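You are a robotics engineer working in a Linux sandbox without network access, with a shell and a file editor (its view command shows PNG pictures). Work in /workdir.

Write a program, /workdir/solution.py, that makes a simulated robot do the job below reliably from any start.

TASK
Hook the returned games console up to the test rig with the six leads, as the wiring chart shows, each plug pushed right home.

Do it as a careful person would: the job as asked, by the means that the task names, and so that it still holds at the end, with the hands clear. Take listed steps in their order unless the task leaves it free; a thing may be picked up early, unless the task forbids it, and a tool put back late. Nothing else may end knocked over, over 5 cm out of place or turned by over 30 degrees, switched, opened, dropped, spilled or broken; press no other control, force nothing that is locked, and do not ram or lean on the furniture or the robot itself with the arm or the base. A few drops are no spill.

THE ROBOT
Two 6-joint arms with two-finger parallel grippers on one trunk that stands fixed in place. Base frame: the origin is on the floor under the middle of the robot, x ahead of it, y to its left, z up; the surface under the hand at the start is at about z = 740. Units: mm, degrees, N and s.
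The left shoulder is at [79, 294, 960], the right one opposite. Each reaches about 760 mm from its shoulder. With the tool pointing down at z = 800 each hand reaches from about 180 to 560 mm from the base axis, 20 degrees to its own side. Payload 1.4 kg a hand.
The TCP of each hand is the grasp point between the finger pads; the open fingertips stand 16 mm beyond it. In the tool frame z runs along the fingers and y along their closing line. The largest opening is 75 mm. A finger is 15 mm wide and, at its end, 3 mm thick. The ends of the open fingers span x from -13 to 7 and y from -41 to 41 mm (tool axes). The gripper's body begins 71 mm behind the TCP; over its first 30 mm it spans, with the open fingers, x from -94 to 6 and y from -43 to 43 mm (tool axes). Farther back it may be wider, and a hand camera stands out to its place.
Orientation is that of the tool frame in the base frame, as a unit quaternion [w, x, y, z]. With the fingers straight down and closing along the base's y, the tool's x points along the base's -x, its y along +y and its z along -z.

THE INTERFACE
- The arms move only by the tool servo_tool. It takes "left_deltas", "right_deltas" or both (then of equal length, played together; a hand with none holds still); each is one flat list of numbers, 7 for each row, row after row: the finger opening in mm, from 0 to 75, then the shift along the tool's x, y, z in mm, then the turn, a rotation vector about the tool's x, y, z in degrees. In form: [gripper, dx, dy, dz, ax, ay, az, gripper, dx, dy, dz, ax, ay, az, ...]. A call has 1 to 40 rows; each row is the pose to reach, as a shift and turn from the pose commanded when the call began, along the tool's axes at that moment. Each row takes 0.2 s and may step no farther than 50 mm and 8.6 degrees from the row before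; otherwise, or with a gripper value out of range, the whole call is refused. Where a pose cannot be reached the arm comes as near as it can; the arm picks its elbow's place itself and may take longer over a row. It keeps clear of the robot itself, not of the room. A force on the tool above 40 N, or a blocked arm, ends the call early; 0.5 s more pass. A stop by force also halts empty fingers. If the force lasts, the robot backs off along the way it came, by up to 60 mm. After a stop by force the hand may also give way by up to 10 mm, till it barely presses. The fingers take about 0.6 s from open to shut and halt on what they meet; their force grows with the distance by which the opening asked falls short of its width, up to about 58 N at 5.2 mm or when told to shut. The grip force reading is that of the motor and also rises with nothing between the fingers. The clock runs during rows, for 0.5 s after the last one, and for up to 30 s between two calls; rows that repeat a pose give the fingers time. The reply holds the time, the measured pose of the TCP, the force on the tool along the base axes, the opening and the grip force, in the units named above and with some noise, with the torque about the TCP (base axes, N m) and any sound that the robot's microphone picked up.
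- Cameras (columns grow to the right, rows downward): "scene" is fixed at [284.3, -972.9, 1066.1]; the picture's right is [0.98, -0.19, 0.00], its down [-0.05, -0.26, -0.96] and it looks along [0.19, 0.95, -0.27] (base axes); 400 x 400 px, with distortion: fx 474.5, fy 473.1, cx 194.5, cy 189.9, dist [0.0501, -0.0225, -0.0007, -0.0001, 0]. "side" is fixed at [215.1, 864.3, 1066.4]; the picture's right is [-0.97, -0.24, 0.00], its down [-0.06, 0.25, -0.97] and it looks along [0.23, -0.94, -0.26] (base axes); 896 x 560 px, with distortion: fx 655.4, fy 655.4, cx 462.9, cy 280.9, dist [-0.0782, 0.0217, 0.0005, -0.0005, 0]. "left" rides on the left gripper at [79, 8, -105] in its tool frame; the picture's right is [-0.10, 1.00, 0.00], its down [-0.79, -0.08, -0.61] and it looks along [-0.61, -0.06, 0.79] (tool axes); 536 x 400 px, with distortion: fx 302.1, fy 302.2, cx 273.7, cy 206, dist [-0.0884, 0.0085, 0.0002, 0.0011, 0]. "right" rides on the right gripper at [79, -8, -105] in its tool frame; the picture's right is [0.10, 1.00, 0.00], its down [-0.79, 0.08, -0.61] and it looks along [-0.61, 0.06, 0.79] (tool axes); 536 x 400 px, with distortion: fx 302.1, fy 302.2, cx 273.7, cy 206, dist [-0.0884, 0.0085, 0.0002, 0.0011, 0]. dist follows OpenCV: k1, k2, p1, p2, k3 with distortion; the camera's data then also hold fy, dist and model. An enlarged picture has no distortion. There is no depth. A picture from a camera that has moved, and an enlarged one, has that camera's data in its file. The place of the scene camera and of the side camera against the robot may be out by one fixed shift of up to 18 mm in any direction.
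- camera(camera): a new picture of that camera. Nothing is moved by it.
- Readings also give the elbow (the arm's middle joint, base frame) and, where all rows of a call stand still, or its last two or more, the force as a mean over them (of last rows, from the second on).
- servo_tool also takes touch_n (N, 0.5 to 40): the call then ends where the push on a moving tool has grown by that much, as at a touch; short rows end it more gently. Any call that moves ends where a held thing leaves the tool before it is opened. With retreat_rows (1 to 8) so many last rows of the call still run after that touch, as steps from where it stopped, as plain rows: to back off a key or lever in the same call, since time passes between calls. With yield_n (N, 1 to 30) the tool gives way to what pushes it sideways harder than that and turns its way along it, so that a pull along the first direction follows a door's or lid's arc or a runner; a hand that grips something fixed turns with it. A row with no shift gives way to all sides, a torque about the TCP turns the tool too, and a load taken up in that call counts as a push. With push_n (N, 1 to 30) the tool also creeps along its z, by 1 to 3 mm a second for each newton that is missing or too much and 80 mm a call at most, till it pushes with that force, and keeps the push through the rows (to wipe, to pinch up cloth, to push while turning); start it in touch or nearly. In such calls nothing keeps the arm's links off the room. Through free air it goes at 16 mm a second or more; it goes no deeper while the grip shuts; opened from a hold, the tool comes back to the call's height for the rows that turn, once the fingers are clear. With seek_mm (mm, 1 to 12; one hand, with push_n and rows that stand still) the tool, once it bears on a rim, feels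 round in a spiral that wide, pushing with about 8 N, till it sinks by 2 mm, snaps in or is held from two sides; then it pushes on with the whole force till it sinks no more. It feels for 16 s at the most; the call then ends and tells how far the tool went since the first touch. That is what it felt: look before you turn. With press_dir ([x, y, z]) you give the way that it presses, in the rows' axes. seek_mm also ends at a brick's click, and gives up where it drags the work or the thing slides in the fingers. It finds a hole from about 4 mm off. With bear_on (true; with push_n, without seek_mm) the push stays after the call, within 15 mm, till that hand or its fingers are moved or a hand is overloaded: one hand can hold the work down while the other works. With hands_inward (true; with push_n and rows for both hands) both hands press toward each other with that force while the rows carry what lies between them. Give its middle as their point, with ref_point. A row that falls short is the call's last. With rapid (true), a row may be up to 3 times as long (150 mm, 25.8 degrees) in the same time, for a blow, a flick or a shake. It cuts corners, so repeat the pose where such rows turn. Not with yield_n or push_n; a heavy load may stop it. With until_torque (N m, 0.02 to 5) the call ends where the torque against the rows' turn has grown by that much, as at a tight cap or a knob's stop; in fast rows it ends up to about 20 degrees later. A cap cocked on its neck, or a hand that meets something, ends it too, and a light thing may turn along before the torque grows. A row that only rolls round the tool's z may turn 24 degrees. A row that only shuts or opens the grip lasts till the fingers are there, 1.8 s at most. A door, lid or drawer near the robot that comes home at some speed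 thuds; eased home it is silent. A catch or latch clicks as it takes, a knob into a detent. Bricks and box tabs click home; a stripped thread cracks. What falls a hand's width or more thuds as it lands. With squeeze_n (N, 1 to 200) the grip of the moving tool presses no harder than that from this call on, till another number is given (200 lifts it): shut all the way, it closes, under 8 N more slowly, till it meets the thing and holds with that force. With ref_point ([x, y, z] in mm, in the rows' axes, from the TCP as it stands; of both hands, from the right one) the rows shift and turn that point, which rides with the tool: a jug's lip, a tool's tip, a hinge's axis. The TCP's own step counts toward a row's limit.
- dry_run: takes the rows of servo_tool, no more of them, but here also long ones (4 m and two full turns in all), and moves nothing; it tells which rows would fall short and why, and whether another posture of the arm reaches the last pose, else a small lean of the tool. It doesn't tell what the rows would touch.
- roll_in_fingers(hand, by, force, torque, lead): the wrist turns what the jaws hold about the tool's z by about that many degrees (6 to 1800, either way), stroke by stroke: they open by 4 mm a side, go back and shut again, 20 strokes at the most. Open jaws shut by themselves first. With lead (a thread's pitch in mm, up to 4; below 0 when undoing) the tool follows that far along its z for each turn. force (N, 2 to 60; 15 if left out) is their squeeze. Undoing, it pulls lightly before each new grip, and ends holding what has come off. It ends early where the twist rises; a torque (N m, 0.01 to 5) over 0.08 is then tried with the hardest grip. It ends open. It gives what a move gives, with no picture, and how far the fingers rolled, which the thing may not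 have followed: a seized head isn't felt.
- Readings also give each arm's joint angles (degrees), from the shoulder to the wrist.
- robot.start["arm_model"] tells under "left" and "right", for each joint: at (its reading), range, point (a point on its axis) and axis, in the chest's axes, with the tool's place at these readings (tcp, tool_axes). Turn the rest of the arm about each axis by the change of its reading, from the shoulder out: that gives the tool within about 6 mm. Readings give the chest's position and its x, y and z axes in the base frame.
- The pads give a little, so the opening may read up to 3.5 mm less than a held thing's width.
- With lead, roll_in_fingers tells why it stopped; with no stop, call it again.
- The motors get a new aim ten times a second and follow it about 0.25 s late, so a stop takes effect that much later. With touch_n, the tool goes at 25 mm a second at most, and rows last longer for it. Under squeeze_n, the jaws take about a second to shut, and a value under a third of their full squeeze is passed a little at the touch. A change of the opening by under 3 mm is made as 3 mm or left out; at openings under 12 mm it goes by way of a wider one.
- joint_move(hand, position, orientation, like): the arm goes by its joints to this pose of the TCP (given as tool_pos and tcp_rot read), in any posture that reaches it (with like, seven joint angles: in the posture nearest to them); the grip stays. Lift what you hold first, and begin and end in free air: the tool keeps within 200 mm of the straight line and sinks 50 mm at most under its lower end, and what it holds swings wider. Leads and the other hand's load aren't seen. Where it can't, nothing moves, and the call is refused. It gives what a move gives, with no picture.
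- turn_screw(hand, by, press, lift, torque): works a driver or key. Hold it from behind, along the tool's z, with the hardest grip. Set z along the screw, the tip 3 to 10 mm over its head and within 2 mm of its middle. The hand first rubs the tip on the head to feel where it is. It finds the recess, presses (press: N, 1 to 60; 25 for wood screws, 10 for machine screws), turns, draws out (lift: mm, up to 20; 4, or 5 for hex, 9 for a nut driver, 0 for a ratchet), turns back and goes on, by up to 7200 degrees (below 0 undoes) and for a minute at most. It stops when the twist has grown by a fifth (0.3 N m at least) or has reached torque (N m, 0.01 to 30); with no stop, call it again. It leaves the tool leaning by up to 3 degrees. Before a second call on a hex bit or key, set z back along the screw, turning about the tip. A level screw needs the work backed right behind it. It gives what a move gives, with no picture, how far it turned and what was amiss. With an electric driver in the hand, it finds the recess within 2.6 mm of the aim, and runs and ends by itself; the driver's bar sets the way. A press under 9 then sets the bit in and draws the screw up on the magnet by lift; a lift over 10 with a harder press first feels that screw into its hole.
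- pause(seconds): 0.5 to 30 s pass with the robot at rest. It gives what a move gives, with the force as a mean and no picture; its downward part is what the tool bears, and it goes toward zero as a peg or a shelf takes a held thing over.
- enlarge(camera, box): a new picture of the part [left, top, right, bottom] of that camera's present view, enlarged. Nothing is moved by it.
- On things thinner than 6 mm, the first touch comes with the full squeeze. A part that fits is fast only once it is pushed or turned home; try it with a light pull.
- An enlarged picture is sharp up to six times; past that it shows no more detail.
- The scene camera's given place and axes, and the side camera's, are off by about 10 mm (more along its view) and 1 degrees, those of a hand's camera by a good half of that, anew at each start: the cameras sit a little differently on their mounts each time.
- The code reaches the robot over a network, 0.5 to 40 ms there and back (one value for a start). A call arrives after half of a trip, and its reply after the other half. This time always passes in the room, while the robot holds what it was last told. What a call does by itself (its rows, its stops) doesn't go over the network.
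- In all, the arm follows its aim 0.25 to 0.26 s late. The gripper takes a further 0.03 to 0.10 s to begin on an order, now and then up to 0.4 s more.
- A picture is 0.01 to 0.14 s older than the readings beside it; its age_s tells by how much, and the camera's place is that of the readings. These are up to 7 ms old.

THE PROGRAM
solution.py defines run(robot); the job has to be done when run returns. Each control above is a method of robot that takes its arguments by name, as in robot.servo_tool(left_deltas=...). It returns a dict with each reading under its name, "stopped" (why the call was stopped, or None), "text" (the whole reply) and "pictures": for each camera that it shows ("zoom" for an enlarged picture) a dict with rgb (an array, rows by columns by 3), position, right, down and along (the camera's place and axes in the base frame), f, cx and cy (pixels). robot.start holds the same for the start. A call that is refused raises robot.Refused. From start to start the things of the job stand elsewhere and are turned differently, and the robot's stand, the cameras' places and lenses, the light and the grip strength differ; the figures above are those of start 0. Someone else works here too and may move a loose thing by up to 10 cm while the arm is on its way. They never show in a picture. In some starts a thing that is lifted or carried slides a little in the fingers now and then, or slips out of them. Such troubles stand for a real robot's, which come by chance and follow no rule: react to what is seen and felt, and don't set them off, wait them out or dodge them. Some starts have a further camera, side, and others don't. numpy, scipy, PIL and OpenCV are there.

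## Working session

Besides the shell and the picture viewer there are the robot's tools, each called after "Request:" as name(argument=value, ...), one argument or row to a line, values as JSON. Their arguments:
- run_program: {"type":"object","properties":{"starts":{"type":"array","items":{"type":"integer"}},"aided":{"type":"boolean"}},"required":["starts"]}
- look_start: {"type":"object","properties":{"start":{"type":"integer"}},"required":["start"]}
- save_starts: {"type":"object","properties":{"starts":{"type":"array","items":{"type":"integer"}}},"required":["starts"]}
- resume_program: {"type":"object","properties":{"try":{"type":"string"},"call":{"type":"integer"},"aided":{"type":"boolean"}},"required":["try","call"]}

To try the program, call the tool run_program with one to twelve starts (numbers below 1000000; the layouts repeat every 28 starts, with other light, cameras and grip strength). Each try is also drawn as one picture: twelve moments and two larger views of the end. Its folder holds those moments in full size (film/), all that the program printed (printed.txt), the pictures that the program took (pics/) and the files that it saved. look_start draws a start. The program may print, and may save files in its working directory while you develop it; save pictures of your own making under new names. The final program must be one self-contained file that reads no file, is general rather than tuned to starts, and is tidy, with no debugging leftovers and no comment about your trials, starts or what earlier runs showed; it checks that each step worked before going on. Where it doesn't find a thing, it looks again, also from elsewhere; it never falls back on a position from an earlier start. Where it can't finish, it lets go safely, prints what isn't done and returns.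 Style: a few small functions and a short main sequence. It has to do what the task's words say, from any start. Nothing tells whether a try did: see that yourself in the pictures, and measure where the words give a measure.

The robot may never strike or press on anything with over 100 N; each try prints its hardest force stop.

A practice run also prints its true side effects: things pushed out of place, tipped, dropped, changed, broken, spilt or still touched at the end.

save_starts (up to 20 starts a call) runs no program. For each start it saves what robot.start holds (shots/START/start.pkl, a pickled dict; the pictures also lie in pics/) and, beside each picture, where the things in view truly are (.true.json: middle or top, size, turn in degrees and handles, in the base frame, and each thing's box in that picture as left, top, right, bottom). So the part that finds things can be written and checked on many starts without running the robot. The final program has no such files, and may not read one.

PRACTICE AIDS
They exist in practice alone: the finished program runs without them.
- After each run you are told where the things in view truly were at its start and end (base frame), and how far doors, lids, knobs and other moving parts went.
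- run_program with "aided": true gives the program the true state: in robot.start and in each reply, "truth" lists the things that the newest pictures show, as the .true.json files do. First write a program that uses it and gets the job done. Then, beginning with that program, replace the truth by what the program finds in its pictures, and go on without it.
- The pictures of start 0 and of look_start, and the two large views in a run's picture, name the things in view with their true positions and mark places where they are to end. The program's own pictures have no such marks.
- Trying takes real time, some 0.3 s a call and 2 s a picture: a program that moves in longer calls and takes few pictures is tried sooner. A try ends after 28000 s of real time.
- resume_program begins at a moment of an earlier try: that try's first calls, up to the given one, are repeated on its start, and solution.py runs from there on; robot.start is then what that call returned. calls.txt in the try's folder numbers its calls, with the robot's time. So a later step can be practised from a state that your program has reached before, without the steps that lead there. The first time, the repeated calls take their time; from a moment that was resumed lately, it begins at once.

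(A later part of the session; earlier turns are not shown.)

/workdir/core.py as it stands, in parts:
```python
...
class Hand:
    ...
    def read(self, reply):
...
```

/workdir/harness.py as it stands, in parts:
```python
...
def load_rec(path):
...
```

```bash
cd /workdir && for f in runs/0{34,35,37,38,39,41,43}_*/log.txt; do grep -E '\] == [a-z]+ [A-Z]|== room' $f | awk -v f=$(echo $f | cut -d/ -f2) '{s=$0; sub(/.*\[ ?/,"",s); split(s,a," "); if (a[1]+0>512) print f,$0}'; done | cut -c1-100; echo; for f in runs/0{37,38,39,41,43}_*/log.txt; do grep -hE 'INSPECT.* True' $f | sed "s/^/$(echo $f | cut -d/ -f2) /"; done > tmp/insp.txt; python3 - <<'E'
import re,numpy as np
R=[]
for l in open('tmp/insp.txt'):
    m=re.match(r'(\S+) \[(\d+) \S+ INSPECT (.*) True (\[.*\]) (\S+) hole',l)
    if m: R.append((m[1],int(m[2]),m[3],[float(x) for x in m[4].strip('[]').split()],float(m[5])))
    else: print(l.strip())
for lab in sorted({r[2] for r in R}):
    Q=[r for r in R if r[2]==lab and r[0]!='043_start151']; x=np.array([r[3][0] for r in Q if r[4]>.63]); s=np.array([r[4] for r in Q])
    print(lab,len(Q),np.percentile(x,[0,2,50,100]).round(1),np.percentile(s,[0,5,50]).round(2))
for r in R:
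    if r[3][0]<-3.2 and r[4]>.55: print(r)
E
```

```text
034_start101 [634 820s] == blue STICK [523.6 -564.6] -63.96
034_start77 [683 940s] == blue USB 2 [512.6 -28.6] 88.47
034_start93 [115 135s] == red VIDEO [544.3 -86.7] -83.18
034_start93 [142 166s] == red VIDEO [528.5 -51.5] -87.54
034_start93 [179 218s] == red VIDEO IN [513.8 423. ] 91.13
034_start93 [217 262s] == red VIDEO [542. -65.9] -82.49
034_start93 [253 310s] == red VIDEO [540.9 -67.3] -85.38
034_start93 [1608 2070s] == red VIDEO [520.2 -66.5] 175.51
034_start95 [88 107s] == black DC OUT [517. 348.8] 79.12
037_start32 [1153 1585s] == again DC IN 5.09
037_start40 [661 925s] == black DC IN [537.8 368.9] 1.92
037_start45 [962 1405s] == blue USB 2 [513.5 -186.6] 69.27
037_start50 [559 741s] == green AUDIO [516. -121.3] -33.56
037_start65 [73 74s] == red VIDEO [521.5 -74.8] -87.14
037_start65 [107 115s] == red VIDEO [520.3 -52.7] -86.05
038_start33 [712 972s] == black DC OUT [515. 194.1] 1.63
038_start45 [62 58s] == room blue [513.1 -156.5]
038_start45 [566 710s] == blue USB 2 [514.7 -169. ] 80.32
038_start93 [287 348s] == red VIDEO [521.8 -55.6] -85.02
039_start123 [105 133s] == black DC OUT [516. 349.] 90.71
039_start134 [709 1026s] == green AUDIO [517.6 -122.2] -33.95
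043_start149 [91 94s] == red VIDEO [512.2 -50.9] -88.43
043_start149 [136 149s] == red VIDEO [527.8 -52.5] -84.09
043_start151 [233 283s] == black DC OUT [515. 349.] 89.15
043_start151 [450 588s] == black DC OUT [532.4 21.4] 95.51
043_start151 [1103 1443s] == black DC OUT [538.2 302. ] 99.19
043_start151 [1364 1771s] == black DC OUT [533.6 300.9] 96.17
043_start162 [564 664s] == green AUDIO [516.3 -120.3] -35.28

037_start40 [682 950s] INSPECT DC OUT True empty 0.97
037_start40 [1435 2040s] INSPECT NET True UNKNOWN
037_start40 [1526 2165s] INSPECT USB 1 True UNKNOWN
037_start45 [1502 2157s] INSPECT NET True UNKNOWN
037_start46 [1043 1400s] INSPECT NET True UNKNOWN
037_start54 [1039 1381s] INSPECT USB 2 True UNKNOWN
038_start110 [1009 1412s] INSPECT VIDEO IN True UNKNOWN
043_start166 [1460 2034s] INSPECT AUDIO True UNKNOWN
043_start166 [1470 2048s] INSPECT VIDEO True UNKNOWN
043_start166 [1480 2061s] INSPECT DC IN True UNKNOWN
AUDIO 176 [-8.8 -6.2 -1.2  3.5] [0.4  0.76 0.94]
AUDIO IN 136 [-4.9 -4.7 -1.2  0. ] [0.67 0.79 0.9 ]
DC IN 151 [-11.3  -4.8   0.5   1.9] [0.52 0.76 0.87]
DC OUT 172 [-3.2 -2.8  0.4  2.3] [0.65 0.75 0.83]
DRIVE 131 [-5.3 -4.8 -3.5  0.1] [0.63 0.71 0.84]
NET 144 [-4.  -3.1 -1.4  2.2] [0.64 0.86 0.97]
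NET IN 161 [-4.3 -2.6 -1.5 -0.3] [0.71 0.82 0.94]
STICK 128 [-3.7 -3.5 -1.9 -0.2] [0.71 0.87 0.92]
USB 1 197 [-7.  -5.7 -3.9 -0.2] [0.56 0.67 0.84]
USB 2 177 [-12.3 -11.3  -2.5  -0.4] [0.75 0.86 0.97]
VIDEO 185 [-10.1  -6.7  -2.4   3.4] [0.32 0.74 0.94]
VIDEO IN 126 [-3.4 -2.9 -1.6 -0.2] [0.48 0.76 0.92]
('037_start29', 372, 'DC IN', [-4.6, 0.9, -0.6, -1.2, -0.4, 0.7], 0.83)
('037_start29', 427, 'DC IN', [-6.4, 0.1, -0.7, 0.2, -0.2, 0.2], 0.92)
('037_start29', 561, 'DRIVE', [-3.6, -0.0, 0.2, -2.6, 0.9, 0.1], 0.84)
('037_start29', 840, 'VIDEO', [-4.6, -0.0, 0.0, -0.6, 0.7, -1.2], 0.97)
('037_start29', 872, 'DRIVE', [-3.7, -0.0, 0.1, -2.0, 0.8, -0.4], 0.87)
('037_start29', 878, 'USB 2', [-4.0, -0.1, 1.5, -1.1, -0.9, -0.2], 0.98)
('037_start32', 313, 'VIDEO', [-10.1, 3.2, -0.8, -1.7, -0.4, 1.7], 0.72)
('037_start32', 388, 'USB 1', [-5.2, 0.1, 1.3, 1.3, 0.4, 0.7], 0.85)
('037_start32', 514, 'USB 1', [-6.0, -0.0, 1.6, 1.0, -0.2, 1.4], 0.86)
('037_start32', 545, 'USB 1', [-5.5, -0.1, 1.3, -0.2, 0.1, 1.5], 0.93)
('037_start32', 601, 'USB 1', [-5.5, -0.1, 1.2, 0.5, 0.3, 1.5], 0.9)
('037_start32', 604, 'DRIVE', [-4.9, -0.0, 1.3, 0.0, 0.0, 0.5], 0.89)
('037_start32', 728, 'USB 2', [-3.3, -0.2, 1.6, 0.1, -0.3, 1.7], 0.95)
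('037_start32', 1173, 'AUDIO', [-3.4, 0.1, 0.6, 3.7, -0.3, -1.7], 0.96)
('037_start32', 1182, 'VIDEO', [-7.1, -0.6, 1.0, -0.5, -0.7, 2.7], 1.0)
('037_start32', 1189, 'USB 1', [-4.9, 1.7, 0.8, -0.8, 0.1, 1.9], 0.87)
('037_start32', 1192, 'DRIVE', [-3.7, -1.4, 0.1, -2.0, 0.3, -1.3], 0.84)
('037_start32', 1198, 'USB 2', [-3.7, -0.3, 0.3, -0.4, 0.7, 1.1], 0.91)
('037_start32', 1214, 'DC IN', [-4.7, -0.3, 0.2, 1.8, -0.5, 2.5], 0.76)
('037_start33', 490, 'DC IN', [-7.6, -0.2, -0.3, -1.7, -0.3, -0.5], 0.77)
('037_start33', 682, 'USB 1', [-3.7, -0.0, 0.6, -1.6, 0.5, 0.4], 0.83)
('037_start33', 735, 'USB 1', [-5.2, -0.2, 1.1, 1.3, 0.4, 2.7], 0.84)
('037_start33', 738, 'DRIVE', [-3.7, -0.1, 0.6, -1.7, 0.2, -0.4], 0.84)
('037_start33', 943, 'USB 2', [-9.6, -2.0, -0.7, 0.3, 0.8, -0.7], 0.9)
('037_start33', 950, 'AUDIO', [-4.5, -0.0, 0.3, 3.6, -0.2, -0.8], 0.85)
('037_start33', 959, 'VIDEO', [-4.5, -0.1, 0.2, -0.8, 0.7, -0.3], 0.96)
('037_start33', 991, 'USB 2', [-9.4, -1.3, -0.4, 1.1, 1.2, -0.9], 0.92)
('037_start40', 308, 'VIDEO', [-3.5, -0.1, 0.6, -0.6, 1.4, -0.2], 0.94)
('037_start40', 991, 'USB 1', [-4.5, 0.1, 1.0, -1.3, -0.1, 1.4], 0.88)
('037_start40', 1100, 'USB 1', [-3.7, -1.0, 0.0, -2.6, 0.9, 3.1], 0.75)
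('037_start40', 1103, 'DRIVE', [-3.9, -0.7, 0.8, -0.5, -0.2, 0.7], 0.85)
('037_start40', 1442, 'AUDIO', [-3.4, 0.5, 0.1, 5.5, 0.5, -0.3], 0.73)
('037_start40', 1535, 'USB 2', [-12.3, -1.4, 0.4, 0.7, -0.0, -4.1], 0.97)
('037_start40', 1567, 'DC IN', [-11.3, 0.8, -0.8, -3.1, -0.1, 1.3], 0.78)
('037_start40', 1589, 'USB 2', [-9.4, -0.2, -2.0, 2.3, -0.1, -1.4], 0.84)
('037_start41', 173, 'AUDIO IN', [-3.7, 0.2, 0.7, 1.3, -0.1, 0.1], 0.92)
('037_start41', 871, 'DRIVE', [-3.7, -1.7, 0.5, -1.3, 0.1, 0.2], 0.84)
('037_start41', 908, 'DRIVE', [-4.2, -0.1, 0.6, -1.2, 0.1, 0.1], 0.83)
('037_start41', 950, 'VIDEO', [-4.8, -1.2, -1.9, -3.0, 0.3, 1.2], 0.96)
('037_start41', 964, 'USB 2', [-3.6, -0.7, 1.5, -0.7, -0.9, 1.3], 0.98)
('037_start41', 1018, 'DRIVE', [-3.6, -0.1, 0.3, -0.9, 0.5, -0.6], 0.86)
('037_start41', 1092, 'DRIVE', [-3.7, -0.2, 0.5, -0.5, 0.3, -0.4], 0.87)
('037_start41', 1208, 'VIDEO', [-4.3, -1.5, -2.2, -3.2, 0.1, 0.4], 0.91)
('037_start41', 1276, 'DRIVE', [-3.6, -1.9, 0.7, -0.3, 0.1, -0.7], 0.85)
('037_start41', 1416, 'USB 1', [-4.2, -0.5, 0.7, 1.5, -0.1, 2.8], 0.82)
('037_start41', 1448, 'USB 2', [-3.9, -0.5, 1.6, -0.5, -1.3, 2.3], 0.92)
('037_start41', 1468, 'USB 1', [-3.9, -0.6, 0.6, 1.4, -0.1, 2.2], 0.76)
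('037_start45', 293, 'USB 1', [-4.1, -0.0, 0.7, -0.5, 0.7, 0.4], 0.81)
('037_start45', 426, 'USB 1', [-4.0, 0.1, 0.3, 0.6, 0.3, 1.2], 0.86)
('037_start45', 657, 'USB 1', [-3.9, -0.1, 0.4, 1.0, 0.1, 1.9], 0.84)
('037_start45', 710, 'USB 1', [-4.4, -0.2, 0.6, 0.8, 0.2, 2.0], 0.88)
('037_start45', 713, 'DRIVE', [-3.8, 0.2, 0.7, 1.5, -0.0, -0.0], 0.84)
('037_start45', 1392, 'AUDIO IN', [-3.3, 0.1, 0.2, 2.1, 0.2, 0.6], 0.96)
('037_start45', 1403, 'USB 1', [-4.5, -0.2, 0.6, 1.2, 0.5, 2.5], 0.91)
('037_start45', 1406, 'DRIVE', [-4.2, 0.2, 0.5, -0.6, 0.6, -1.1], 0.86)
('037_start45', 1492, 'USB 2', [-7.7, -1.2, -1.5, 2.8, -0.1, -0.8], 0.77)
('037_start45', 1512, 'AUDIO IN', [-3.7, 0.2, 0.4, 2.8, 0.1, 0.4], 0.86)
('037_start45', 1523, 'USB 1', [-7.0, -3.1, 0.3, 0.8, 0.0, 2.2], 0.89)
('037_start45', 1526, 'DRIVE', [-3.7, 0.2, 0.3, -0.2, 0.9, -1.3], 0.86)
('037_start45', 1539, 'USB 2', [-11.6, 0.3, -1.3, 2.4, -0.3, -1.3], 0.95)
('037_start45', 1556, 'AUDIO IN', [-4.3, 0.2, 0.7, 2.5, -0.1, 0.3], 0.8)
('037_start46', 625, 'AUDIO', [-3.3, 0.3, -0.2, 2.8, 0.4, -0.5], 0.88)
('037_start46', 963, 'USB 1', [-3.6, -0.2, 0.4, 1.4, 0.3, 0.1], 0.7)
('037_start46', 1027, 'DRIVE', [-4.8, 0.3, 1.2, 0.9, 0.3, 0.0], 0.83)
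('037_start46', 1033, 'USB 2', [-11.5, -0.2, -0.5, 3.2, -1.0, -3.0], 0.9)
('037_start46', 1057, 'VIDEO', [-3.3, -0.1, 1.6, 0.2, -0.6, 1.7], 0.97)
('037_start46', 1077, 'USB 1', [-3.4, -0.5, -0.4, 2.4, 1.5, 1.9], 0.84)
('037_start50', 138, 'USB 1', [-3.5, -0.4, 0.4, -1.4, 0.7, 0.1], 0.85)
('037_start50', 195, 'DRIVE', [-3.7, 0.1, 0.5, -0.6, 1.1, -0.1], 0.83)
('037_start50', 317, 'USB 2', [-3.3, -0.3, 1.7, -0.4, -0.2, 1.2], 0.98)
('037_start50', 755, 'VIDEO', [-7.5, 0.8, -1.1, -0.4, 0.6, 0.9], 0.94)
('037_start50', 893, 'USB 1', [-3.8, 0.8, 0.6, 0.1, 1.5, 1.6], 0.76)
('037_start50', 896, 'DRIVE', [-3.5, 0.1, 0.1, -0.7, 1.5, -0.2], 0.78)
('037_start50', 902, 'USB 2', [-3.3, -0.6, 1.5, -0.3, -1.1, 1.0], 1.0)
('037_start50', 916, 'AUDIO', [-7.9, 3.6, -0.3, 3.7, 0.4, -0.9], 0.98)
('037_start54', 608, 'USB 1', [-4.6, -0.3, 1.0, -1.5, 0.2, 0.2], 0.88)
('037_start54', 677, 'USB 1', [-3.7, -0.2, 0.2, 0.3, 1.8, 1.8], 0.78)
('037_start54', 1000, 'AUDIO IN', [-4.1, 0.3, 0.7, 1.6, -0.1, 1.5], 0.84)
('037_start54', 1022, 'USB 1', [-5.2, 0.8, 1.5, 0.9, 0.6, 2.3], 0.89)
('037_start55', 531, 'USB 1', [-4.0, 0.1, 0.6, -1.9, 0.4, 0.1], 0.87)
('037_start55', 663, 'USB 1', [-3.3, 0.1, -0.0, -0.2, 1.7, 1.1], 0.73)
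('037_start55', 777, 'USB 1', [-3.4, -0.0, -0.0, -0.1, 1.7, 1.3], 0.75)
('037_start55', 780, 'DRIVE', [-3.7, 0.0, 0.4, 0.4, 0.9, -0.1], 0.77)
('037_start55', 1085, 'DRIVE', [-3.8, -0.1, 0.3, -1.0, 0.5, 0.1], 0.83)
('037_start55', 1089, 'USB 2', [-11.5, -0.5, 0.5, 0.2, -0.4, -1.1], 0.98)
('037_start55', 1096, 'NET', [-4.0, -0.5, 1.9, 0.1, 0.2, -0.3], 0.91)
('037_start63', 183, 'AUDIO', [-3.5, 0.2, 0.1, 1.9, 0.0, 0.0], 0.94)
('037_start63', 838, 'USB 2', [-11.1, -1.2, 0.1, 1.6, -0.7, -1.7], 0.95)
('037_start65', 939, 'USB 1', [-4.8, 0.3, 1.6, -1.5, -0.1, -0.2], 0.81)
('037_start65', 1004, 'USB 1', [-3.8, 0.4, 0.7, -2.3, 0.7, 0.8], 0.79)
('037_start65', 1007, 'DRIVE', [-3.9, 0.1, 0.3, 0.6, 1.2, 0.0], 0.85)
('037_start65', 1032, 'USB 2', [-10.2, -1.1, -0.9, 1.7, -0.3, -1.1], 0.97)
('037_start65', 1048, 'USB 1', [-4.3, -0.8, 0.4, -2.7, 0.9, 0.7], 0.79)
('037_start65', 1051, 'DRIVE', [-4.6, 0.0, 0.8, -0.7, 0.6, -0.0], 0.83)
('038_start101', 471, 'USB 1', [-3.7, -0.2, 0.7, -0.6, 1.3, 0.9], 0.9)
('038_start101', 507, 'USB 1', [-5.2, -0.3, 1.4, 0.8, 0.2, 1.0], 0.84)
('038_start101', 543, 'USB 1', [-3.4, -0.3, 0.5, -0.1, 1.4, 1.1], 0.9)
('038_start101', 579, 'USB 1', [-3.8, -0.3, 0.5, -0.5, 1.4, 0.9], 0.86)
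('038_start101', 615, 'USB 1', [-3.8, -0.3, 0.6, 0.4, 1.2, 1.1], 0.85)
('038_start101', 1262, 'USB 1', [-4.3, 0.7, 0.1, -0.7, 1.6, 2.7], 0.9)
('038_start101', 1328, 'USB 1', [-4.6, -0.5, 0.7, 1.8, 0.2, 3.8], 0.87)
('038_start101', 1335, 'USB 2', [-3.9, 2.6, 2.1, 0.2, -0.4, -0.8], 0.98)
('038_start101', 1338, 'STICK', [-3.6, 0.6, 1.2, -1.2, -0.2, -5.1], 0.95)
('038_start101', 1373, 'DRIVE', [-3.3, 0.0, 0.3, -0.5, 1.4, -0.7], 0.85)
('038_start101', 1377, 'USB 2', [-3.6, 1.1, 2.1, 0.3, -0.4, -1.0], 0.97)
('038_start101', 1380, 'STICK', [-3.3, 0.5, 1.1, -1.1, -0.1, -5.1], 0.98)
('038_start101', 1394, 'AUDIO IN', [-3.9, 0.3, 0.7, 1.6, -0.2, 0.0], 0.84)
('038_start110', 712, 'USB 1', [-4.3, -0.4, 0.7, -0.4, 1.1, 1.0], 0.84)
('038_start110', 715, 'DRIVE', [-4.7, 0.2, 0.9, -1.5, 0.7, -0.4], 0.83)
('038_start110', 1030, 'DRIVE', [-4.6, 0.2, 0.7, -1.0, 0.7, -0.1], 0.85)
('038_start32', 417, 'USB 1', [-4.0, -0.1, 0.8, 0.3, 0.9, 0.5], 0.85)
('038_start32', 477, 'USB 1', [-3.3, -0.1, 0.1, 0.0, 1.7, 0.8], 0.73)
('038_start32', 914, 'AUDIO', [-6.9, 0.4, -0.4, 4.7, 0.2, -0.4], 0.94)
('038_start32', 924, 'VIDEO', [-3.3, -0.5, 0.4, -1.4, 1.0, 0.1], 0.96)
('038_start32', 927, 'VIDEO IN', [-3.4, 0.2, 1.3, 0.8, -0.0, 1.2], 0.91)
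('038_start32', 931, 'USB 1', [-3.3, -0.2, 0.0, 0.0, 1.8, 1.4], 0.78)
('038_start32', 934, 'DRIVE', [-4.5, 0.8, 0.6, -0.9, -0.3, -2.7], 0.85)
('038_start33', 1021, 'USB 1', [-3.7, -0.3, 0.6, -1.1, 0.4, 0.6], 0.83)
('038_start33', 1094, 'USB 1', [-4.0, -0.5, 0.5, -2.0, 0.6, 1.0], 0.81)
('038_start33', 1097, 'DRIVE', [-4.1, 0.1, 0.5, -0.1, 0.8, 0.2], 0.79)
('038_start33', 1201, 'USB 1', [-4.4, -0.4, 0.8, -1.1, 0.3, 1.2], 0.84)
('038_start33', 1204, 'DRIVE', [-3.4, 0.7, 0.4, -1.6, 0.4, -0.0], 0.85)
('038_start33', 1243, 'USB 1', [-4.5, -0.4, 0.8, -1.7, 0.1, 1.4], 0.86)
('038_start33', 1246, 'DRIVE', [-3.4, -0.7, -0.4, -1.5, 1.1, -0.2], 0.84)
('038_start40', 622, 'USB 1', [-3.7, 0.1, 0.8, -0.7, 0.2, -0.1], 0.86)
('038_start40', 685, 'USB 1', [-4.9, -0.3, 1.3, -1.9, -0.0, 1.0], 0.84)
('038_start40', 688, 'DRIVE', [-4.2, -0.3, 0.6, -1.0, 0.0, 0.6], 0.89)
('038_start40', 1026, 'USB 1', [-3.6, -0.3, 0.4, -1.3, 0.4, 1.4], 0.84)
('038_start40', 1029, 'DRIVE', [-3.7, 0.6, 0.2, 0.1, -0.1, 0.1], 0.72)
('038_start41', 620, 'USB 2', [-3.7, -0.9, 1.5, -2.0, -0.5, 3.6], 0.94)
('038_start41', 715, 'USB 1', [-3.9, -0.1, 0.6, -0.7, 0.3, 0.1], 0.88)
('038_start41', 782, 'USB 1', [-4.5, -0.2, 0.8, -1.0, -0.1, 0.3], 0.87)
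('038_start41', 785, 'DRIVE', [-3.5, -1.9, 0.4, -1.2, 0.2, 0.2], 0.81)
('038_start41', 930, 'AUDIO IN', [-4.9, 0.1, 1.2, -0.7, 0.0, 0.2], 0.94)
('038_start41', 934, 'VIDEO', [-3.7, 0.1, 0.4, -0.8, 1.8, 0.1], 0.88)
('038_start41', 948, 'USB 2', [-3.8, -1.1, 1.7, -2.3, -0.6, 3.6], 0.86)
('038_start41', 955, 'USB 1', [-4.5, -0.1, 0.8, -0.7, 0.0, 0.4], 0.89)
('038_start45', 475, 'USB 1', [-4.2, -0.1, 0.7, 0.6, 0.8, 0.3], 0.85)
('038_start45', 533, 'USB 1', [-4.1, 0.1, 0.4, 1.5, 0.4, 0.6], 0.88)
('038_start45', 536, 'DRIVE', [-3.7, 0.2, 0.4, 1.0, 0.2, -0.4], 0.87)
('038_start45', 880, 'AUDIO IN', [-3.5, 0.1, 0.4, 2.0, 0.1, 0.3], 0.86)
('038_start45', 951, 'AUDIO IN', [-4.4, 0.0, 0.8, 1.7, -0.2, 0.8], 0.87)
('038_start45', 969, 'USB 1', [-4.0, -0.8, 0.4, 1.5, 0.3, 4.9], 0.89)
('038_start45', 972, 'DRIVE', [-4.4, 0.1, 0.8, -0.4, 0.2, -0.7], 0.83)
('038_start45', 976, 'USB 2', [-4.6, -2.4, 1.8, -0.5, -0.1, 0.1], 0.95)
('038_start45', 993, 'AUDIO IN', [-3.5, -0.0, 0.2, 1.6, 0.2, 0.4], 0.91)
('038_start46', 192, 'USB 2', [-3.4, -0.2, 1.4, 1.4, -0.5, 3.0], 0.98)
('038_start46', 342, 'AUDIO', [-3.4, 0.4, -0.1, 2.2, 0.3, 0.1], 0.91)
('038_start46', 440, 'VIDEO', [-3.3, -0.4, 1.3, -0.5, 0.1, 3.5], 0.96)
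('038_start46', 508, 'VIDEO', [-3.5, 0.2, 1.4, -0.2, -0.2, -1.3], 0.97)
('038_start46', 982, 'USB 1', [-4.3, 0.2, 0.9, -0.1, 1.0, 0.2], 0.81)
('038_start46', 1053, 'USB 1', [-4.8, 0.1, 1.2, -0.1, 0.3, 0.1], 0.86)
('038_start46', 1056, 'DRIVE', [-4.4, 0.1, 1.1, 0.7, 0.4, 0.0], 0.81)
('038_start46', 1063, 'STICK', [-3.4, 0.7, 1.8, -0.0, -0.1, -3.5], 0.89)
('038_start46', 1074, 'VIDEO', [-4.1, -0.2, 1.8, -0.2, -0.8, 3.4], 1.0)
('038_start46', 1095, 'USB 1', [-5.1, 0.1, 1.3, -0.4, 0.5, 0.3], 0.85)
('038_start55', 621, 'USB 1', [-3.4, -0.3, 0.1, 0.1, 1.6, 2.7], 0.71)
('038_start55', 624, 'DRIVE', [-4.1, -0.1, 0.6, -1.1, 0.1, -0.1], 0.76)
('038_start55', 902, 'VIDEO', [-3.3, -0.1, 2.1, 1.2, -0.6, 0.8], 1.0)
('038_start55', 916, 'USB 1', [-3.5, -0.5, 0.1, 0.2, 1.5, 4.1], 0.78)
('038_start55', 919, 'DRIVE', [-4.0, -0.2, 0.5, -0.4, 0.2, 0.2], 0.75)
('038_start63', 868, 'USB 1', [-4.3, -0.3, 0.7, -0.1, 0.1, 2.2], 0.84)
('038_start63', 896, 'USB 2', [-3.9, 0.6, 0.6, -1.0, 0.5, 3.1], 0.86)
('038_start69', 770, 'USB 1', [-3.9, 0.0, 0.9, -1.3, 0.1, -0.2], 0.72)
('038_start69', 841, 'DRIVE', [-3.9, -0.2, 0.3, -1.5, 0.5, -0.4], 0.81)
('038_start69', 1021, 'USB 2', [-4.3, -1.9, 1.2, -1.1, -0.6, 3.9], 0.98)
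('038_start69', 1031, 'DRIVE', [-3.7, 1.0, 0.7, -0.6, 0.1, -0.2], 0.83)
('038_start93', 990, 'USB 1', [-4.0, 0.2, 0.8, -1.6, -0.1, 0.2], 0.88)
('038_start93', 1053, 'USB 1', [-4.1, 0.1, 0.5, -0.3, 1.2, 0.8], 0.85)
('038_start93', 1067, 'VIDEO', [-3.7, -0.1, 2.4, -0.6, -0.2, 0.1], 0.97)
('039_start112', 896, 'USB 1', [-4.5, -0.2, 1.1, -1.1, -0.1, 0.2], 0.79)
('039_start112', 995, 'USB 1', [-4.1, -0.4, 0.5, -1.8, 0.4, 0.7], 0.86)
('039_start112', 998, 'DRIVE', [-5.3, -0.3, 1.3, -0.8, -0.4, 0.2], 0.8)
('039_start112', 1005, 'AUDIO IN', [-3.9, 0.0, 0.4, 1.1, 0.0, -0.0], 0.86)
('039_start112', 1009, 'VIDEO', [-3.6, -0.1, 0.5, -0.7, 1.9, 0.3], 0.82)
('039_start112', 1037, 'USB 1', [-3.6, -0.3, 0.3, -1.9, 0.5, 0.7], 0.79)
('039_start112', 1040, 'DRIVE', [-4.2, -0.3, 0.6, -0.3, 0.1, 0.3], 0.83)
('039_start115', 146, 'USB 1', [-4.6, -0.4, 0.9, -0.4, 0.2, -0.0], 0.92)
('039_start115', 219, 'USB 1', [-4.2, -0.6, 0.3, -0.2, 1.4, 2.3], 0.89)
('039_start115', 497, 'AUDIO', [-4.1, 0.3, 0.6, 1.4, -0.1, -0.2], 0.86)
('039_start115', 500, 'AUDIO IN', [-3.8, 0.2, 0.8, -0.7, 0.3, -0.1], 0.89)
('039_start115', 941, 'USB 1', [-4.7, -0.7, 0.7, 0.2, 0.9, 4.3], 0.97)
('039_start115', 955, 'AUDIO', [-3.4, 0.4, 0.3, 2.6, 0.1, 0.1], 0.91)
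('039_start115', 958, 'AUDIO IN', [-3.9, 0.2, 0.5, 1.5, -0.0, 1.1], 0.94)
('039_start117', 878, 'USB 1', [-4.3, -0.3, 0.9, -1.0, 0.1, 0.9], 0.78)
('039_start117', 923, 'USB 1', [-3.9, -0.1, 0.6, -0.5, 0.4, 1.1], 0.87)
('039_start123', 1016, 'STICK', [-3.7, 0.3, 1.5, -0.8, 0.1, -0.1], 0.92)
('039_start123', 1188, 'DRIVE', [-4.7, -0.1, 1.0, -0.3, 0.5, 0.2], 0.84)
('039_start123', 1206, 'VIDEO', [-4.0, -0.3, 1.2, -0.0, 0.5, 4.4], 0.99)
('039_start123', 1223, 'STICK', [-3.6, 0.3, 1.4, -0.8, 0.2, -0.4], 0.9)
('039_start123', 1227, 'USB 1', [-5.4, -0.5, 1.4, 1.9, -0.2, 4.3], 0.9)
('039_start124', 563, 'USB 1', [-3.9, 0.1, 0.6, -1.5, 0.2, -0.1], 0.79)
('039_start124', 629, 'USB 1', [-4.9, -0.1, 1.0, -1.1, -0.2, 1.4], 0.83)
('039_start124', 632, 'DRIVE', [-4.0, -0.7, 0.3, -0.2, 0.3, 0.2], 0.81)
('039_start124', 943, 'USB 1', [-4.0, -0.4, 0.5, -0.9, 0.1, 1.3], 0.83)
('039_start129', 353, 'USB 1', [-4.2, -0.4, 1.5, 1.7, -0.4, 4.2], 0.9)
('039_start129', 356, 'DRIVE', [-4.5, 0.2, 1.0, -0.8, 1.1, -0.7], 0.86)
('039_start129', 728, 'USB 2', [-3.6, -0.0, 2.0, 0.6, -0.5, 0.1], 0.98)
('039_start129', 1006, 'AUDIO IN', [-3.5, 0.3, 0.3, 2.3, 0.1, 0.7], 0.91)
('039_start129', 1017, 'USB 1', [-4.2, -0.4, 0.4, 1.8, 1.0, 4.6], 0.95)
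('039_start129', 1034, 'STICK', [-3.4, 0.2, 1.4, -1.7, -0.3, -2.1], 0.9)
('039_start130', 346, 'AUDIO', [-3.6, 0.4, 0.4, -0.1, 0.2, -0.1], 0.93)
('039_start130', 825, 'USB 1', [-4.7, 0.2, 1.4, 0.1, 0.3, -0.0], 0.87)
('039_start130', 890, 'USB 1', [-3.6, 0.1, 0.3, 1.8, 0.6, 1.6], 0.86)
('039_start130', 893, 'DRIVE', [-4.3, 0.1, 0.8, -0.0, 0.4, -0.3], 0.8)
('039_start130', 911, 'VIDEO', [-4.0, -0.7, 0.7, -1.0, 1.7, 1.3], 0.94)
('039_start130', 935, 'DRIVE', [-3.7, 0.0, 0.5, -0.6, 0.5, 0.1], 0.76)
('039_start133', 203, 'AUDIO', [-3.5, 0.6, 0.3, 1.7, 0.1, 0.3], 0.88)
('039_start133', 537, 'USB 1', [-3.8, -0.0, 0.8, -1.3, 0.2, -0.4], 0.7)
('039_start133', 600, 'DRIVE', [-3.7, -0.1, 0.4, -1.0, 0.5, -0.7], 0.85)
('039_start133', 876, 'NET', [-4.0, -0.3, 1.2, -1.9, -0.2, 0.1], 0.87)
('039_start133', 890, 'VIDEO', [-4.1, -0.2, 2.7, -0.4, -0.3, 0.4], 0.98)
('039_start133', 907, 'USB 1', [-3.7, -0.3, 0.6, -0.5, 0.1, 2.1], 0.77)
('039_start133', 910, 'DRIVE', [-4.0, -0.0, 0.5, -1.0, 0.4, -0.6], 0.85)
('039_start134', 278, 'USB 1', [-5.3, -0.3, 1.2, -0.9, -0.3, 0.4], 0.84)
('039_start134', 683, 'AUDIO IN', [-3.4, 0.2, 0.7, -0.0, 0.5, -0.1], 0.67)
('039_start134', 735, 'AUDIO IN', [-4.1, 0.2, 0.9, -1.2, 0.2, 0.2], 0.78)
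('039_start134', 1098, 'USB 1', [-3.8, -0.4, 0.4, 0.2, 1.6, 2.4], 0.84)
('039_start134', 1119, 'AUDIO', [-6.8, 1.8, -0.3, 2.3, 0.2, -0.5], 0.94)
('039_start134', 1126, 'VIDEO', [-5.1, -0.5, 3.1, -0.3, -0.5, 1.3], 0.94)
('039_start136', 166, 'AUDIO', [-4.1, 0.8, 0.6, 0.9, -0.3, 1.0], 0.87)
('039_start136', 226, 'AUDIO', [-3.8, 0.7, 0.4, 0.8, -0.1, 0.5], 0.88)
('039_start136', 229, 'AUDIO IN', [-4.7, 0.2, 1.3, -0.5, 0.0, 0.2], 0.87)
('039_start136', 380, 'VIDEO', [-3.5, 0.1, 2.1, -0.4, -0.3, 0.1], 0.97)
('039_start136', 655, 'USB 1', [-4.0, 0.0, 0.8, -1.1, 0.1, 0.1], 0.77)
('039_start136', 740, 'USB 1', [-3.9, -0.2, 0.4, -1.2, 0.3, 0.4], 0.84)
('039_start136', 1093, 'USB 1', [-4.9, -0.3, 1.0, -0.6, -0.1, 1.2], 0.87)
('039_start136', 1103, 'STICK', [-3.4, 0.3, 1.1, -1.2, -0.3, -4.0], 1.0)
('039_start137', 284, 'VIDEO', [-3.8, -0.1, 1.4, -0.6, -1.0, 2.7], 0.99)
('039_start137', 348, 'VIDEO', [-3.6, -0.1, 1.4, -0.3, -0.7, 3.4], 1.0)
('039_start137', 550, 'USB 1', [-4.0, 0.0, 0.6, -1.3, 0.1, 0.2], 0.82)
('039_start137', 610, 'USB 1', [-5.5, 0.0, 1.3, 1.0, 0.2, 0.5], 0.84)
('039_start137', 747, 'USB 2', [-3.3, -0.3, 1.7, 0.1, -0.1, 2.8], 0.87)
('039_start137', 912, 'VIDEO', [-3.4, 0.0, 1.5, -0.1, -0.6, 3.4], 1.0)
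('039_start137', 926, 'USB 1', [-3.7, -0.1, 0.3, -0.3, 0.0, -0.6], 0.84)
('039_start137', 933, 'USB 2', [-3.7, -0.1, 1.8, 0.2, -0.2, 3.0], 0.92)
('039_start138', 982, 'DRIVE', [-3.8, -0.0, 0.3, -0.3, 1.0, 0.2], 0.85)
('039_start138', 1000, 'VIDEO', [-3.4, -0.2, 2.2, -0.1, -0.3, -0.9], 1.0)
('041_start113', 551, 'USB 1', [-3.5, -0.2, 0.4, -0.3, 0.8, 0.6], 0.87)
('041_start113', 615, 'USB 1', [-4.8, -0.4, 0.9, -0.9, 0.0, 1.4], 0.84)
('041_start113', 914, 'USB 1', [-4.8, -0.2, -0.0, -0.7, 0.4, 1.6], 0.88)
('041_start114', 200, 'VIDEO', [-3.4, 0.3, 1.8, -0.8, -0.3, -1.1], 0.93)
('041_start114', 622, 'USB 1', [-5.3, -0.3, 1.3, -2.1, -0.2, 1.7], 0.77)
('041_start114', 625, 'DRIVE', [-3.7, 0.1, 0.3, -0.4, 1.2, 0.1], 0.84)
('041_start114', 900, 'VIDEO', [-5.3, 0.4, 1.3, 0.5, 0.3, -0.1], 0.88)
('041_start114', 924, 'DRIVE', [-4.6, 0.1, 0.8, -0.1, 0.0, 0.1], 0.81)
('041_start116', 283, 'VIDEO', [-3.3, -0.3, 1.3, -0.1, -0.4, 3.6], 1.0)
('041_start116', 350, 'VIDEO', [-6.5, 0.6, -0.6, -0.3, 0.2, 3.0], 0.99)
('041_start116', 418, 'USB 1', [-3.7, 0.1, 0.4, -0.7, 0.2, 0.3], 0.84)
('041_start116', 493, 'USB 1', [-4.0, -0.0, 0.5, -0.9, 0.3, 1.0], 0.83)
('041_start116', 496, 'DRIVE', [-4.0, -0.1, 0.6, -1.1, 0.2, -0.4], 0.83)
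('041_start116', 899, 'AUDIO', [-8.8, 3.0, -0.6, 4.6, 0.4, -0.1], 0.87)
('041_start116', 906, 'VIDEO', [-3.7, -0.4, 1.6, 0.4, -0.6, 3.5], 1.0)
('041_start116', 913, 'USB 1', [-4.7, -0.2, 0.9, -0.7, 0.1, 1.5], 0.9)
('041_start116', 916, 'DRIVE', [-4.1, -1.3, 0.2, -0.3, 0.3, -0.2], 0.84)
('041_start118', 198, 'AUDIO', [-4.0, 0.4, 0.5, 1.7, -0.1, -0.6], 0.91)
('041_start118', 576, 'USB 1', [-3.7, -0.0, 0.7, -1.8, 0.3, 0.3], 0.73)
('041_start118', 643, 'USB 1', [-4.6, -0.7, 0.9, -2.1, 0.1, 1.5], 0.7)
('041_start118', 646, 'DRIVE', [-3.8, -0.2, 0.5, -2.0, 0.4, 0.0], 0.77)
('041_start118', 788, 'USB 2', [-3.4, -0.2, 1.8, 0.1, -0.1, 1.3], 0.94)
('041_start118', 972, 'USB 1', [-3.9, -0.6, 0.5, -2.4, 0.4, 1.9], 0.64)
('041_start118', 975, 'DRIVE', [-3.4, 0.6, -0.2, 1.6, 0.0, -0.2], 0.81)
('041_start118', 979, 'USB 2', [-4.7, 1.9, 2.5, -0.3, -0.5, 1.1], 0.94)
('041_start118', 982, 'STICK', [-3.4, 0.3, 1.4, -1.9, -0.3, -2.3], 0.92)
('041_start119', 911, 'USB 2', [-3.4, -2.2, 1.6, -1.2, -0.6, 1.5], 0.98)
('041_start119', 925, 'USB 1', [-3.5, 0.1, 0.4, -1.2, 0.2, 1.8], 0.86)
('041_start119', 928, 'DRIVE', [-3.3, 1.0, 0.3, -1.1, -0.2, 0.2], 0.84)
('041_start121', 736, 'USB 2', [-3.5, -0.5, 1.7, -0.4, -0.2, 3.6], 0.9)
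('041_start121', 1042, 'AUDIO', [-4.1, 0.4, 0.8, 2.2, -0.2, -0.6], 0.91)
('041_start121', 1056, 'USB 2', [-4.6, 0.9, 2.2, -0.5, -0.6, 3.2], 0.95)
('041_start121', 1066, 'DRIVE', [-4.8, 0.1, 1.0, -0.9, 0.2, -0.0], 0.81)
('041_start122', 827, 'USB 1', [-4.8, 0.3, 1.3, 0.1, 0.4, 0.0], 0.89)
('041_start122', 886, 'USB 1', [-4.4, 0.0, 0.7, -0.4, 1.1, 0.5], 0.86)
('041_start122', 889, 'DRIVE', [-4.3, 0.0, 0.8, -0.7, 0.7, 0.2], 0.89)
('041_start122', 914, 'USB 2', [-4.4, 0.3, 2.2, -0.2, -0.6, 2.4], 0.97)
('041_start122', 928, 'USB 1', [-5.0, 0.1, 1.2, -0.2, 0.3, 0.6], 0.92)
('041_start122', 931, 'DRIVE', [-3.5, 0.0, 0.3, -0.4, 1.3, 0.1], 0.88)
('041_start125', 1495, 'USB 2', [-3.3, -0.6, 1.6, -1.7, -0.4, 1.8], 0.89)
('041_start125', 1581, 'USB 1', [-4.1, 0.2, 0.8, -2.0, 0.0, 0.1], 0.87)
('041_start125', 1650, 'USB 1', [-3.3, 0.3, 0.0, -1.4, 0.6, 1.1], 0.82)
('041_start125', 1653, 'DRIVE', [-4.2, 0.1, 1.0, 0.4, 0.3, -0.1], 0.87)
('041_start127', 215, 'VIDEO', [-3.6, 0.1, 1.9, -0.8, -0.1, -1.1], 0.98)
('041_start127', 493, 'AUDIO', [-5.4, 0.3, 1.4, 0.6, 0.0, -0.3], 0.84)
('041_start127', 852, 'USB 1', [-3.6, -0.0, 0.6, -1.2, 0.5, -0.2], 0.86)
('041_start127', 927, 'USB 1', [-4.8, -0.2, 1.0, -1.3, -0.3, 0.6], 0.87)
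('041_start127', 930, 'DRIVE', [-4.3, -0.0, 0.5, 1.0, 0.4, 0.1], 0.82)
('041_start127', 934, 'VIDEO', [-4.4, 0.1, 2.4, -0.5, -0.3, -1.0], 0.97)
('041_start127', 955, 'USB 2', [-3.3, -0.4, 1.9, -2.2, -0.7, 0.1], 0.97)
('041_start127', 969, 'USB 1', [-4.3, -0.1, 0.7, -1.7, 0.0, 0.9], 0.82)
('041_start127', 972, 'DRIVE', [-4.2, -0.2, 0.4, -0.7, 0.3, -0.2], 0.85)
('041_start132', 1003, 'DRIVE', [-3.7, 0.3, 0.7, -0.8, 0.6, -0.3], 0.76)
('041_start135', 568, 'USB 1', [-3.6, 0.2, 0.4, -1.4, 0.2, 0.1], 0.84)
('041_start135', 635, 'USB 1', [-4.4, 0.2, 0.7, -0.6, 0.6, 0.7], 0.85)
('041_start135', 638, 'DRIVE', [-4.0, 0.0, 0.4, -0.2, 0.6, 0.4], 0.8)
('041_start135', 921, 'AUDIO IN', [-3.3, 0.0, 1.0, -0.5, 0.2, 0.6], 0.96)
('041_start135', 925, 'VIDEO', [-3.6, 0.1, 2.0, -0.6, -0.4, 0.2], 1.0)
('041_start135', 939, 'USB 1', [-3.3, 0.0, -0.1, -1.8, 0.7, 0.6], 0.86)
('041_start139', 130, 'USB 1', [-3.8, 0.1, 0.6, -1.0, -0.0, 0.3], 0.91)
('041_start139', 225, 'USB 1', [-4.3, -0.2, 0.6, -1.4, 0.1, 0.3], 0.88)
('041_start139', 228, 'DRIVE', [-4.2, -0.1, 0.6, -1.0, 0.1, 0.0], 0.85)
('041_start139', 305, 'AUDIO', [-4.1, -0.0, 0.6, 0.7, -0.2, 0.1], 0.85)
('041_start139', 1069, 'USB 1', [-4.7, -0.2, 1.1, -1.0, -0.2, 1.9], 0.92)
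('043_start148', 211, 'AUDIO', [-4.8, 0.3, 1.1, 0.1, 0.2, -0.3], 0.82)
('043_start148', 214, 'AUDIO IN', [-4.1, 0.1, 1.0, -0.8, 0.3, 0.1], 0.8)
('043_start148', 1014, 'USB 1', [-4.0, -0.0, 1.0, -0.8, 0.1, -0.2], 0.63)
('043_start148', 1053, 'USB 1', [-3.3, 0.0, 0.5, -1.5, 0.5, -0.3], 0.65)
('043_start148', 1117, 'USB 1', [-4.5, -0.3, 0.8, -1.8, 0.2, 0.9], 0.78)
('043_start148', 1120, 'DRIVE', [-3.4, -0.9, 0.5, -0.5, 0.4, -0.1], 0.74)
('043_start148', 1137, 'VIDEO', [-3.6, -0.0, 0.5, -0.5, 1.9, -0.2], 0.9)
('043_start148', 1165, 'USB 1', [-4.7, -0.2, 1.0, -1.4, -0.0, 1.3], 0.85)
('043_start148', 1168, 'DRIVE', [-3.6, -0.5, 0.2, -0.4, 0.6, -0.1], 0.85)
('043_start149', 857, 'USB 1', [-5.9, 1.2, 1.3, -0.1, 0.3, 2.6], 0.85)
('043_start149', 860, 'DRIVE', [-4.8, -0.2, 1.0, -1.4, -0.2, -0.1], 0.87)
('043_start149', 1003, 'AUDIO', [-3.3, 0.3, 0.2, 3.5, 0.2, -0.3], 0.92)
('043_start149', 1024, 'USB 1', [-4.0, 0.3, 0.4, -0.1, 1.4, 3.4], 0.83)
('043_start149', 1027, 'DRIVE', [-4.8, -0.0, 0.8, 0.8, 0.2, -0.3], 0.89)
('043_start151', 1021, 'USB 1', [-4.4, -0.4, 1.0, -1.8, 0.1, 1.0], 0.79)
('043_start151', 1031, 'VIDEO IN', [-8.6, 0.5, -1.7, 0.1, -0.3, -1.7], 0.75)
('043_start151', 1282, 'USB 1', [-3.4, -0.2, 0.1, -2.0, 0.8, 0.9], 0.8)
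('043_start151', 1285, 'DRIVE', [-3.4, -0.2, 0.3, -1.7, 0.5, 0.5], 0.75)
('043_start151', 1292, 'VIDEO IN', [-4.1, 0.3, -1.1, -0.1, -0.4, -2.1], 0.59)
('043_start151', 1295, 'VIDEO IN', [-4.6, 0.2, -1.0, 0.9, -0.4, -0.3], 0.62)
('043_start151', 1298, 'VIDEO IN', [-9.2, 0.9, -1.5, -1.5, 0.1, -4.6], 0.72)
('043_start151', 1540, 'USB 1', [-4.8, -0.3, 1.1, -1.0, 0.0, 1.2], 0.86)
('043_start151', 1550, 'VIDEO IN', [-4.0, 0.5, -1.1, -0.3, -0.4, -1.7], 0.6)
('043_start151', 1553, 'VIDEO IN', [-4.3, 0.0, -1.3, 1.2, -0.4, -0.7], 0.65)
('043_start151', 1795, 'USB 1', [-4.3, -0.2, 0.8, -1.6, 0.2, 1.4], 0.86)
('043_start153', 827, 'USB 1', [-5.1, -0.5, 1.3, -1.6, -0.4, 1.1], 0.82)
('043_start153', 1008, 'USB 1', [-3.5, -0.5, 0.4, -2.3, 0.7, 0.8], 0.75)
('043_start154', 675, 'USB 1', [-4.2, -0.1, 0.5, 0.5, 1.2, 1.3], 0.89)
('043_start154', 971, 'VIDEO', [-3.5, -0.2, 0.3, 0.0, 1.9, 0.8], 0.84)
('043_start154', 985, 'USB 1', [-3.4, -0.1, 0.1, 0.3, 1.8, 1.5], 0.79)
('043_start156', 593, 'USB 1', [-4.4, 0.1, 0.7, -1.1, 0.1, 0.2], 0.83)
('043_start156', 634, 'USB 1', [-4.3, -0.0, 0.4, -0.6, 0.4, 0.6], 0.82)
('043_start156', 708, 'USB 1', [-5.7, -0.1, 1.1, -0.8, -0.4, 0.7], 0.85)
('043_start156', 1202, 'USB 1', [-4.0, 0.2, 0.9, -1.1, -0.1, 0.7], 0.88)
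('043_start157', 475, 'USB 1', [-4.2, -0.2, 0.7, 0.5, 1.2, 0.1], 0.93)
('043_start157', 542, 'USB 1', [-3.9, -0.2, 0.3, 0.0, 1.5, 0.1], 0.87)
('043_start157', 545, 'DRIVE', [-3.7, 0.2, 0.4, -0.5, 1.2, -0.3], 0.89)
('043_start157', 1020, 'VIDEO', [-3.4, -0.1, 2.2, 0.2, -0.3, -0.2], 1.0)
('043_start157', 1037, 'USB 1', [-3.5, -0.1, 0.3, 0.5, 1.7, 0.3], 0.83)
('043_start157', 1044, 'USB 2', [-4.6, -1.7, 1.5, 0.9, -0.2, -2.3], 0.97)
('043_start158', 133, 'USB 2', [-3.7, 0.6, 1.6, 2.1, -0.6, -2.5], 0.89)
('043_start158', 198, 'USB 2', [-3.9, 0.1, 1.9, 0.4, -0.4, -1.1], 0.95)
('043_start158', 272, 'NET IN', [-4.3, 0.2, 1.3, -0.5, -0.2, -0.5], 0.85)
('043_start158', 479, 'AUDIO', [-3.8, -0.1, 0.5, -0.8, -0.1, -1.7], 0.89)
('043_start158', 879, 'USB 1', [-4.5, 0.3, 1.4, 0.4, 0.5, 0.2], 0.83)
('043_start158', 918, 'USB 1', [-4.3, 0.2, 1.1, -0.6, 0.5, 0.2], 0.64)
('043_start158', 960, 'USB 1', [-4.1, 0.2, 1.1, -0.0, 0.6, 0.2], 0.78)
('043_start158', 1006, 'USB 1', [-4.1, 0.1, 1.0, 0.7, 0.9, 0.8], 0.85)
('043_start158', 1074, 'USB 1', [-4.5, 0.1, 0.8, 0.0, 1.0, 1.0], 0.88)
('043_start158', 1081, 'USB 2', [-3.3, 0.8, 1.5, 1.7, -0.4, 3.0], 0.97)
('043_start158', 1095, 'AUDIO', [-3.3, -0.3, 0.0, -1.3, 0.1, -1.5], 0.89)
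('043_start158', 1102, 'VIDEO', [-4.2, -0.4, 2.4, -0.5, -0.4, 1.6], 0.97)
('043_start158', 1116, 'USB 1', [-4.2, 0.1, 0.7, 0.4, 1.0, 1.0], 0.84)
('043_start159', 861, 'USB 1', [-4.2, 0.2, 0.8, -1.1, 0.2, 0.0], 0.9)
('043_start159', 927, 'USB 1', [-4.2, 1.8, 0.3, -0.6, 1.4, 0.5], 0.84)
('043_start159', 969, 'USB 1', [-6.2, 0.0, 0.4, -0.7, -0.1, 0.8], 0.9)
('043_start159', 972, 'DRIVE', [-4.0, 0.2, 0.8, 0.1, 0.9, -0.6], 0.94)
('043_start160', 855, 'USB 1', [-4.1, 0.2, 0.9, 0.6, 0.9, 0.2], 0.68)
('043_start160', 923, 'VIDEO', [-4.0, 0.1, 0.7, 0.1, 1.6, -1.2], 0.9)
('043_start160', 930, 'USB 2', [-3.4, 0.1, 2.2, -0.7, -0.2, 0.4], 0.92)
('043_start160', 940, 'AUDIO IN', [-4.8, -0.0, 1.1, -0.6, 0.0, 0.1], 0.92)
('043_start162', 137, 'USB 1', [-4.0, 0.2, 0.7, 0.1, -0.3, 0.6], 0.86)
('043_start162', 204, 'USB 1', [-3.6, -0.2, 0.1, -0.7, 0.8, 0.4], 0.88)
('043_start162', 207, 'DRIVE', [-3.6, -0.0, 0.9, -0.3, 0.9, -0.2], 0.8)
('043_start162', 541, 'AUDIO IN', [-3.6, 0.3, 0.7, 1.7, -0.1, -0.0], 0.92)
('043_start162', 610, 'AUDIO IN', [-4.0, 0.1, 0.6, 1.6, -0.2, 1.0], 0.95)
('043_start162', 894, 'USB 1', [-3.8, -0.2, 0.4, -1.1, 0.4, 1.1], 0.91)
('043_start162', 897, 'DRIVE', [-3.7, -0.6, 0.4, -1.5, 0.4, -2.0], 0.92)
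('043_start162', 918, 'AUDIO IN', [-3.7, -0.2, 0.4, 0.1, -0.1, -0.3], 0.9)
('043_start162', 922, 'VIDEO', [-8.0, 3.8, -2.3, 0.2, 0.5, 0.4], 0.93)
('043_start166', 231, 'AUDIO IN', [-3.4, 0.5, 0.8, 2.1, 0.0, 0.6], 0.81)
('043_start166', 680, 'USB 1', [-3.5, -0.1, 0.4, -1.7, 0.3, -0.0], 0.92)
('043_start166', 1463, 'AUDIO IN', [-4.8, 0.2, 0.8, 1.7, -0.2, 1.3], 0.83)
('043_start166', 1487, 'USB 1', [-4.6, -0.6, 0.5, 1.5, 0.3, 4.5], 0.98)
```

```bash
cd /workdir && grep -c "" /dev/null; grep -E "HEARD" runs/0{29,34,35,37,38,39,41,43}_*/log.txt | grep -v "snap$" | sed 's/runs.//; s/.log.txt//' | cut -c1-90 | head -30; grep -E "== again" runs/0{29,34,35,37,38,39,41,43}_*/log.txt | sed 's/runs.//; s/.log.txt//' | cut -c1-90 | head -20; python3 - <<'E'
import numpy as np,cv2
exec(open('harness.py').read().split('class EndOfRecord')[0])
r={e[0]:e for e in load_rec('runs/043_start151')}
print([l for l in r[244][3]['text'].split('\n') if 'pop' in l or 'heard' in l], r[244][3]['heard'])
E
```

```text
0
029_start67:[222 285s] HEARD servo_tool pop
029_start67:[255 355s] HEARD servo_tool pop
037_start40:[673 942s] HEARD servo_tool pop
037_start45:[1241 1783s] HEARD servo_tool thud
043_start151:[244 306s] HEARD servo_tool pop
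034_start67:[336 421s] == again DC OUT 7.24
037_start32:[1153 1585s] == again DC IN 5.09
041_start121:[488 638s] == again DC IN 8.62
['heard: pop'] pop
```

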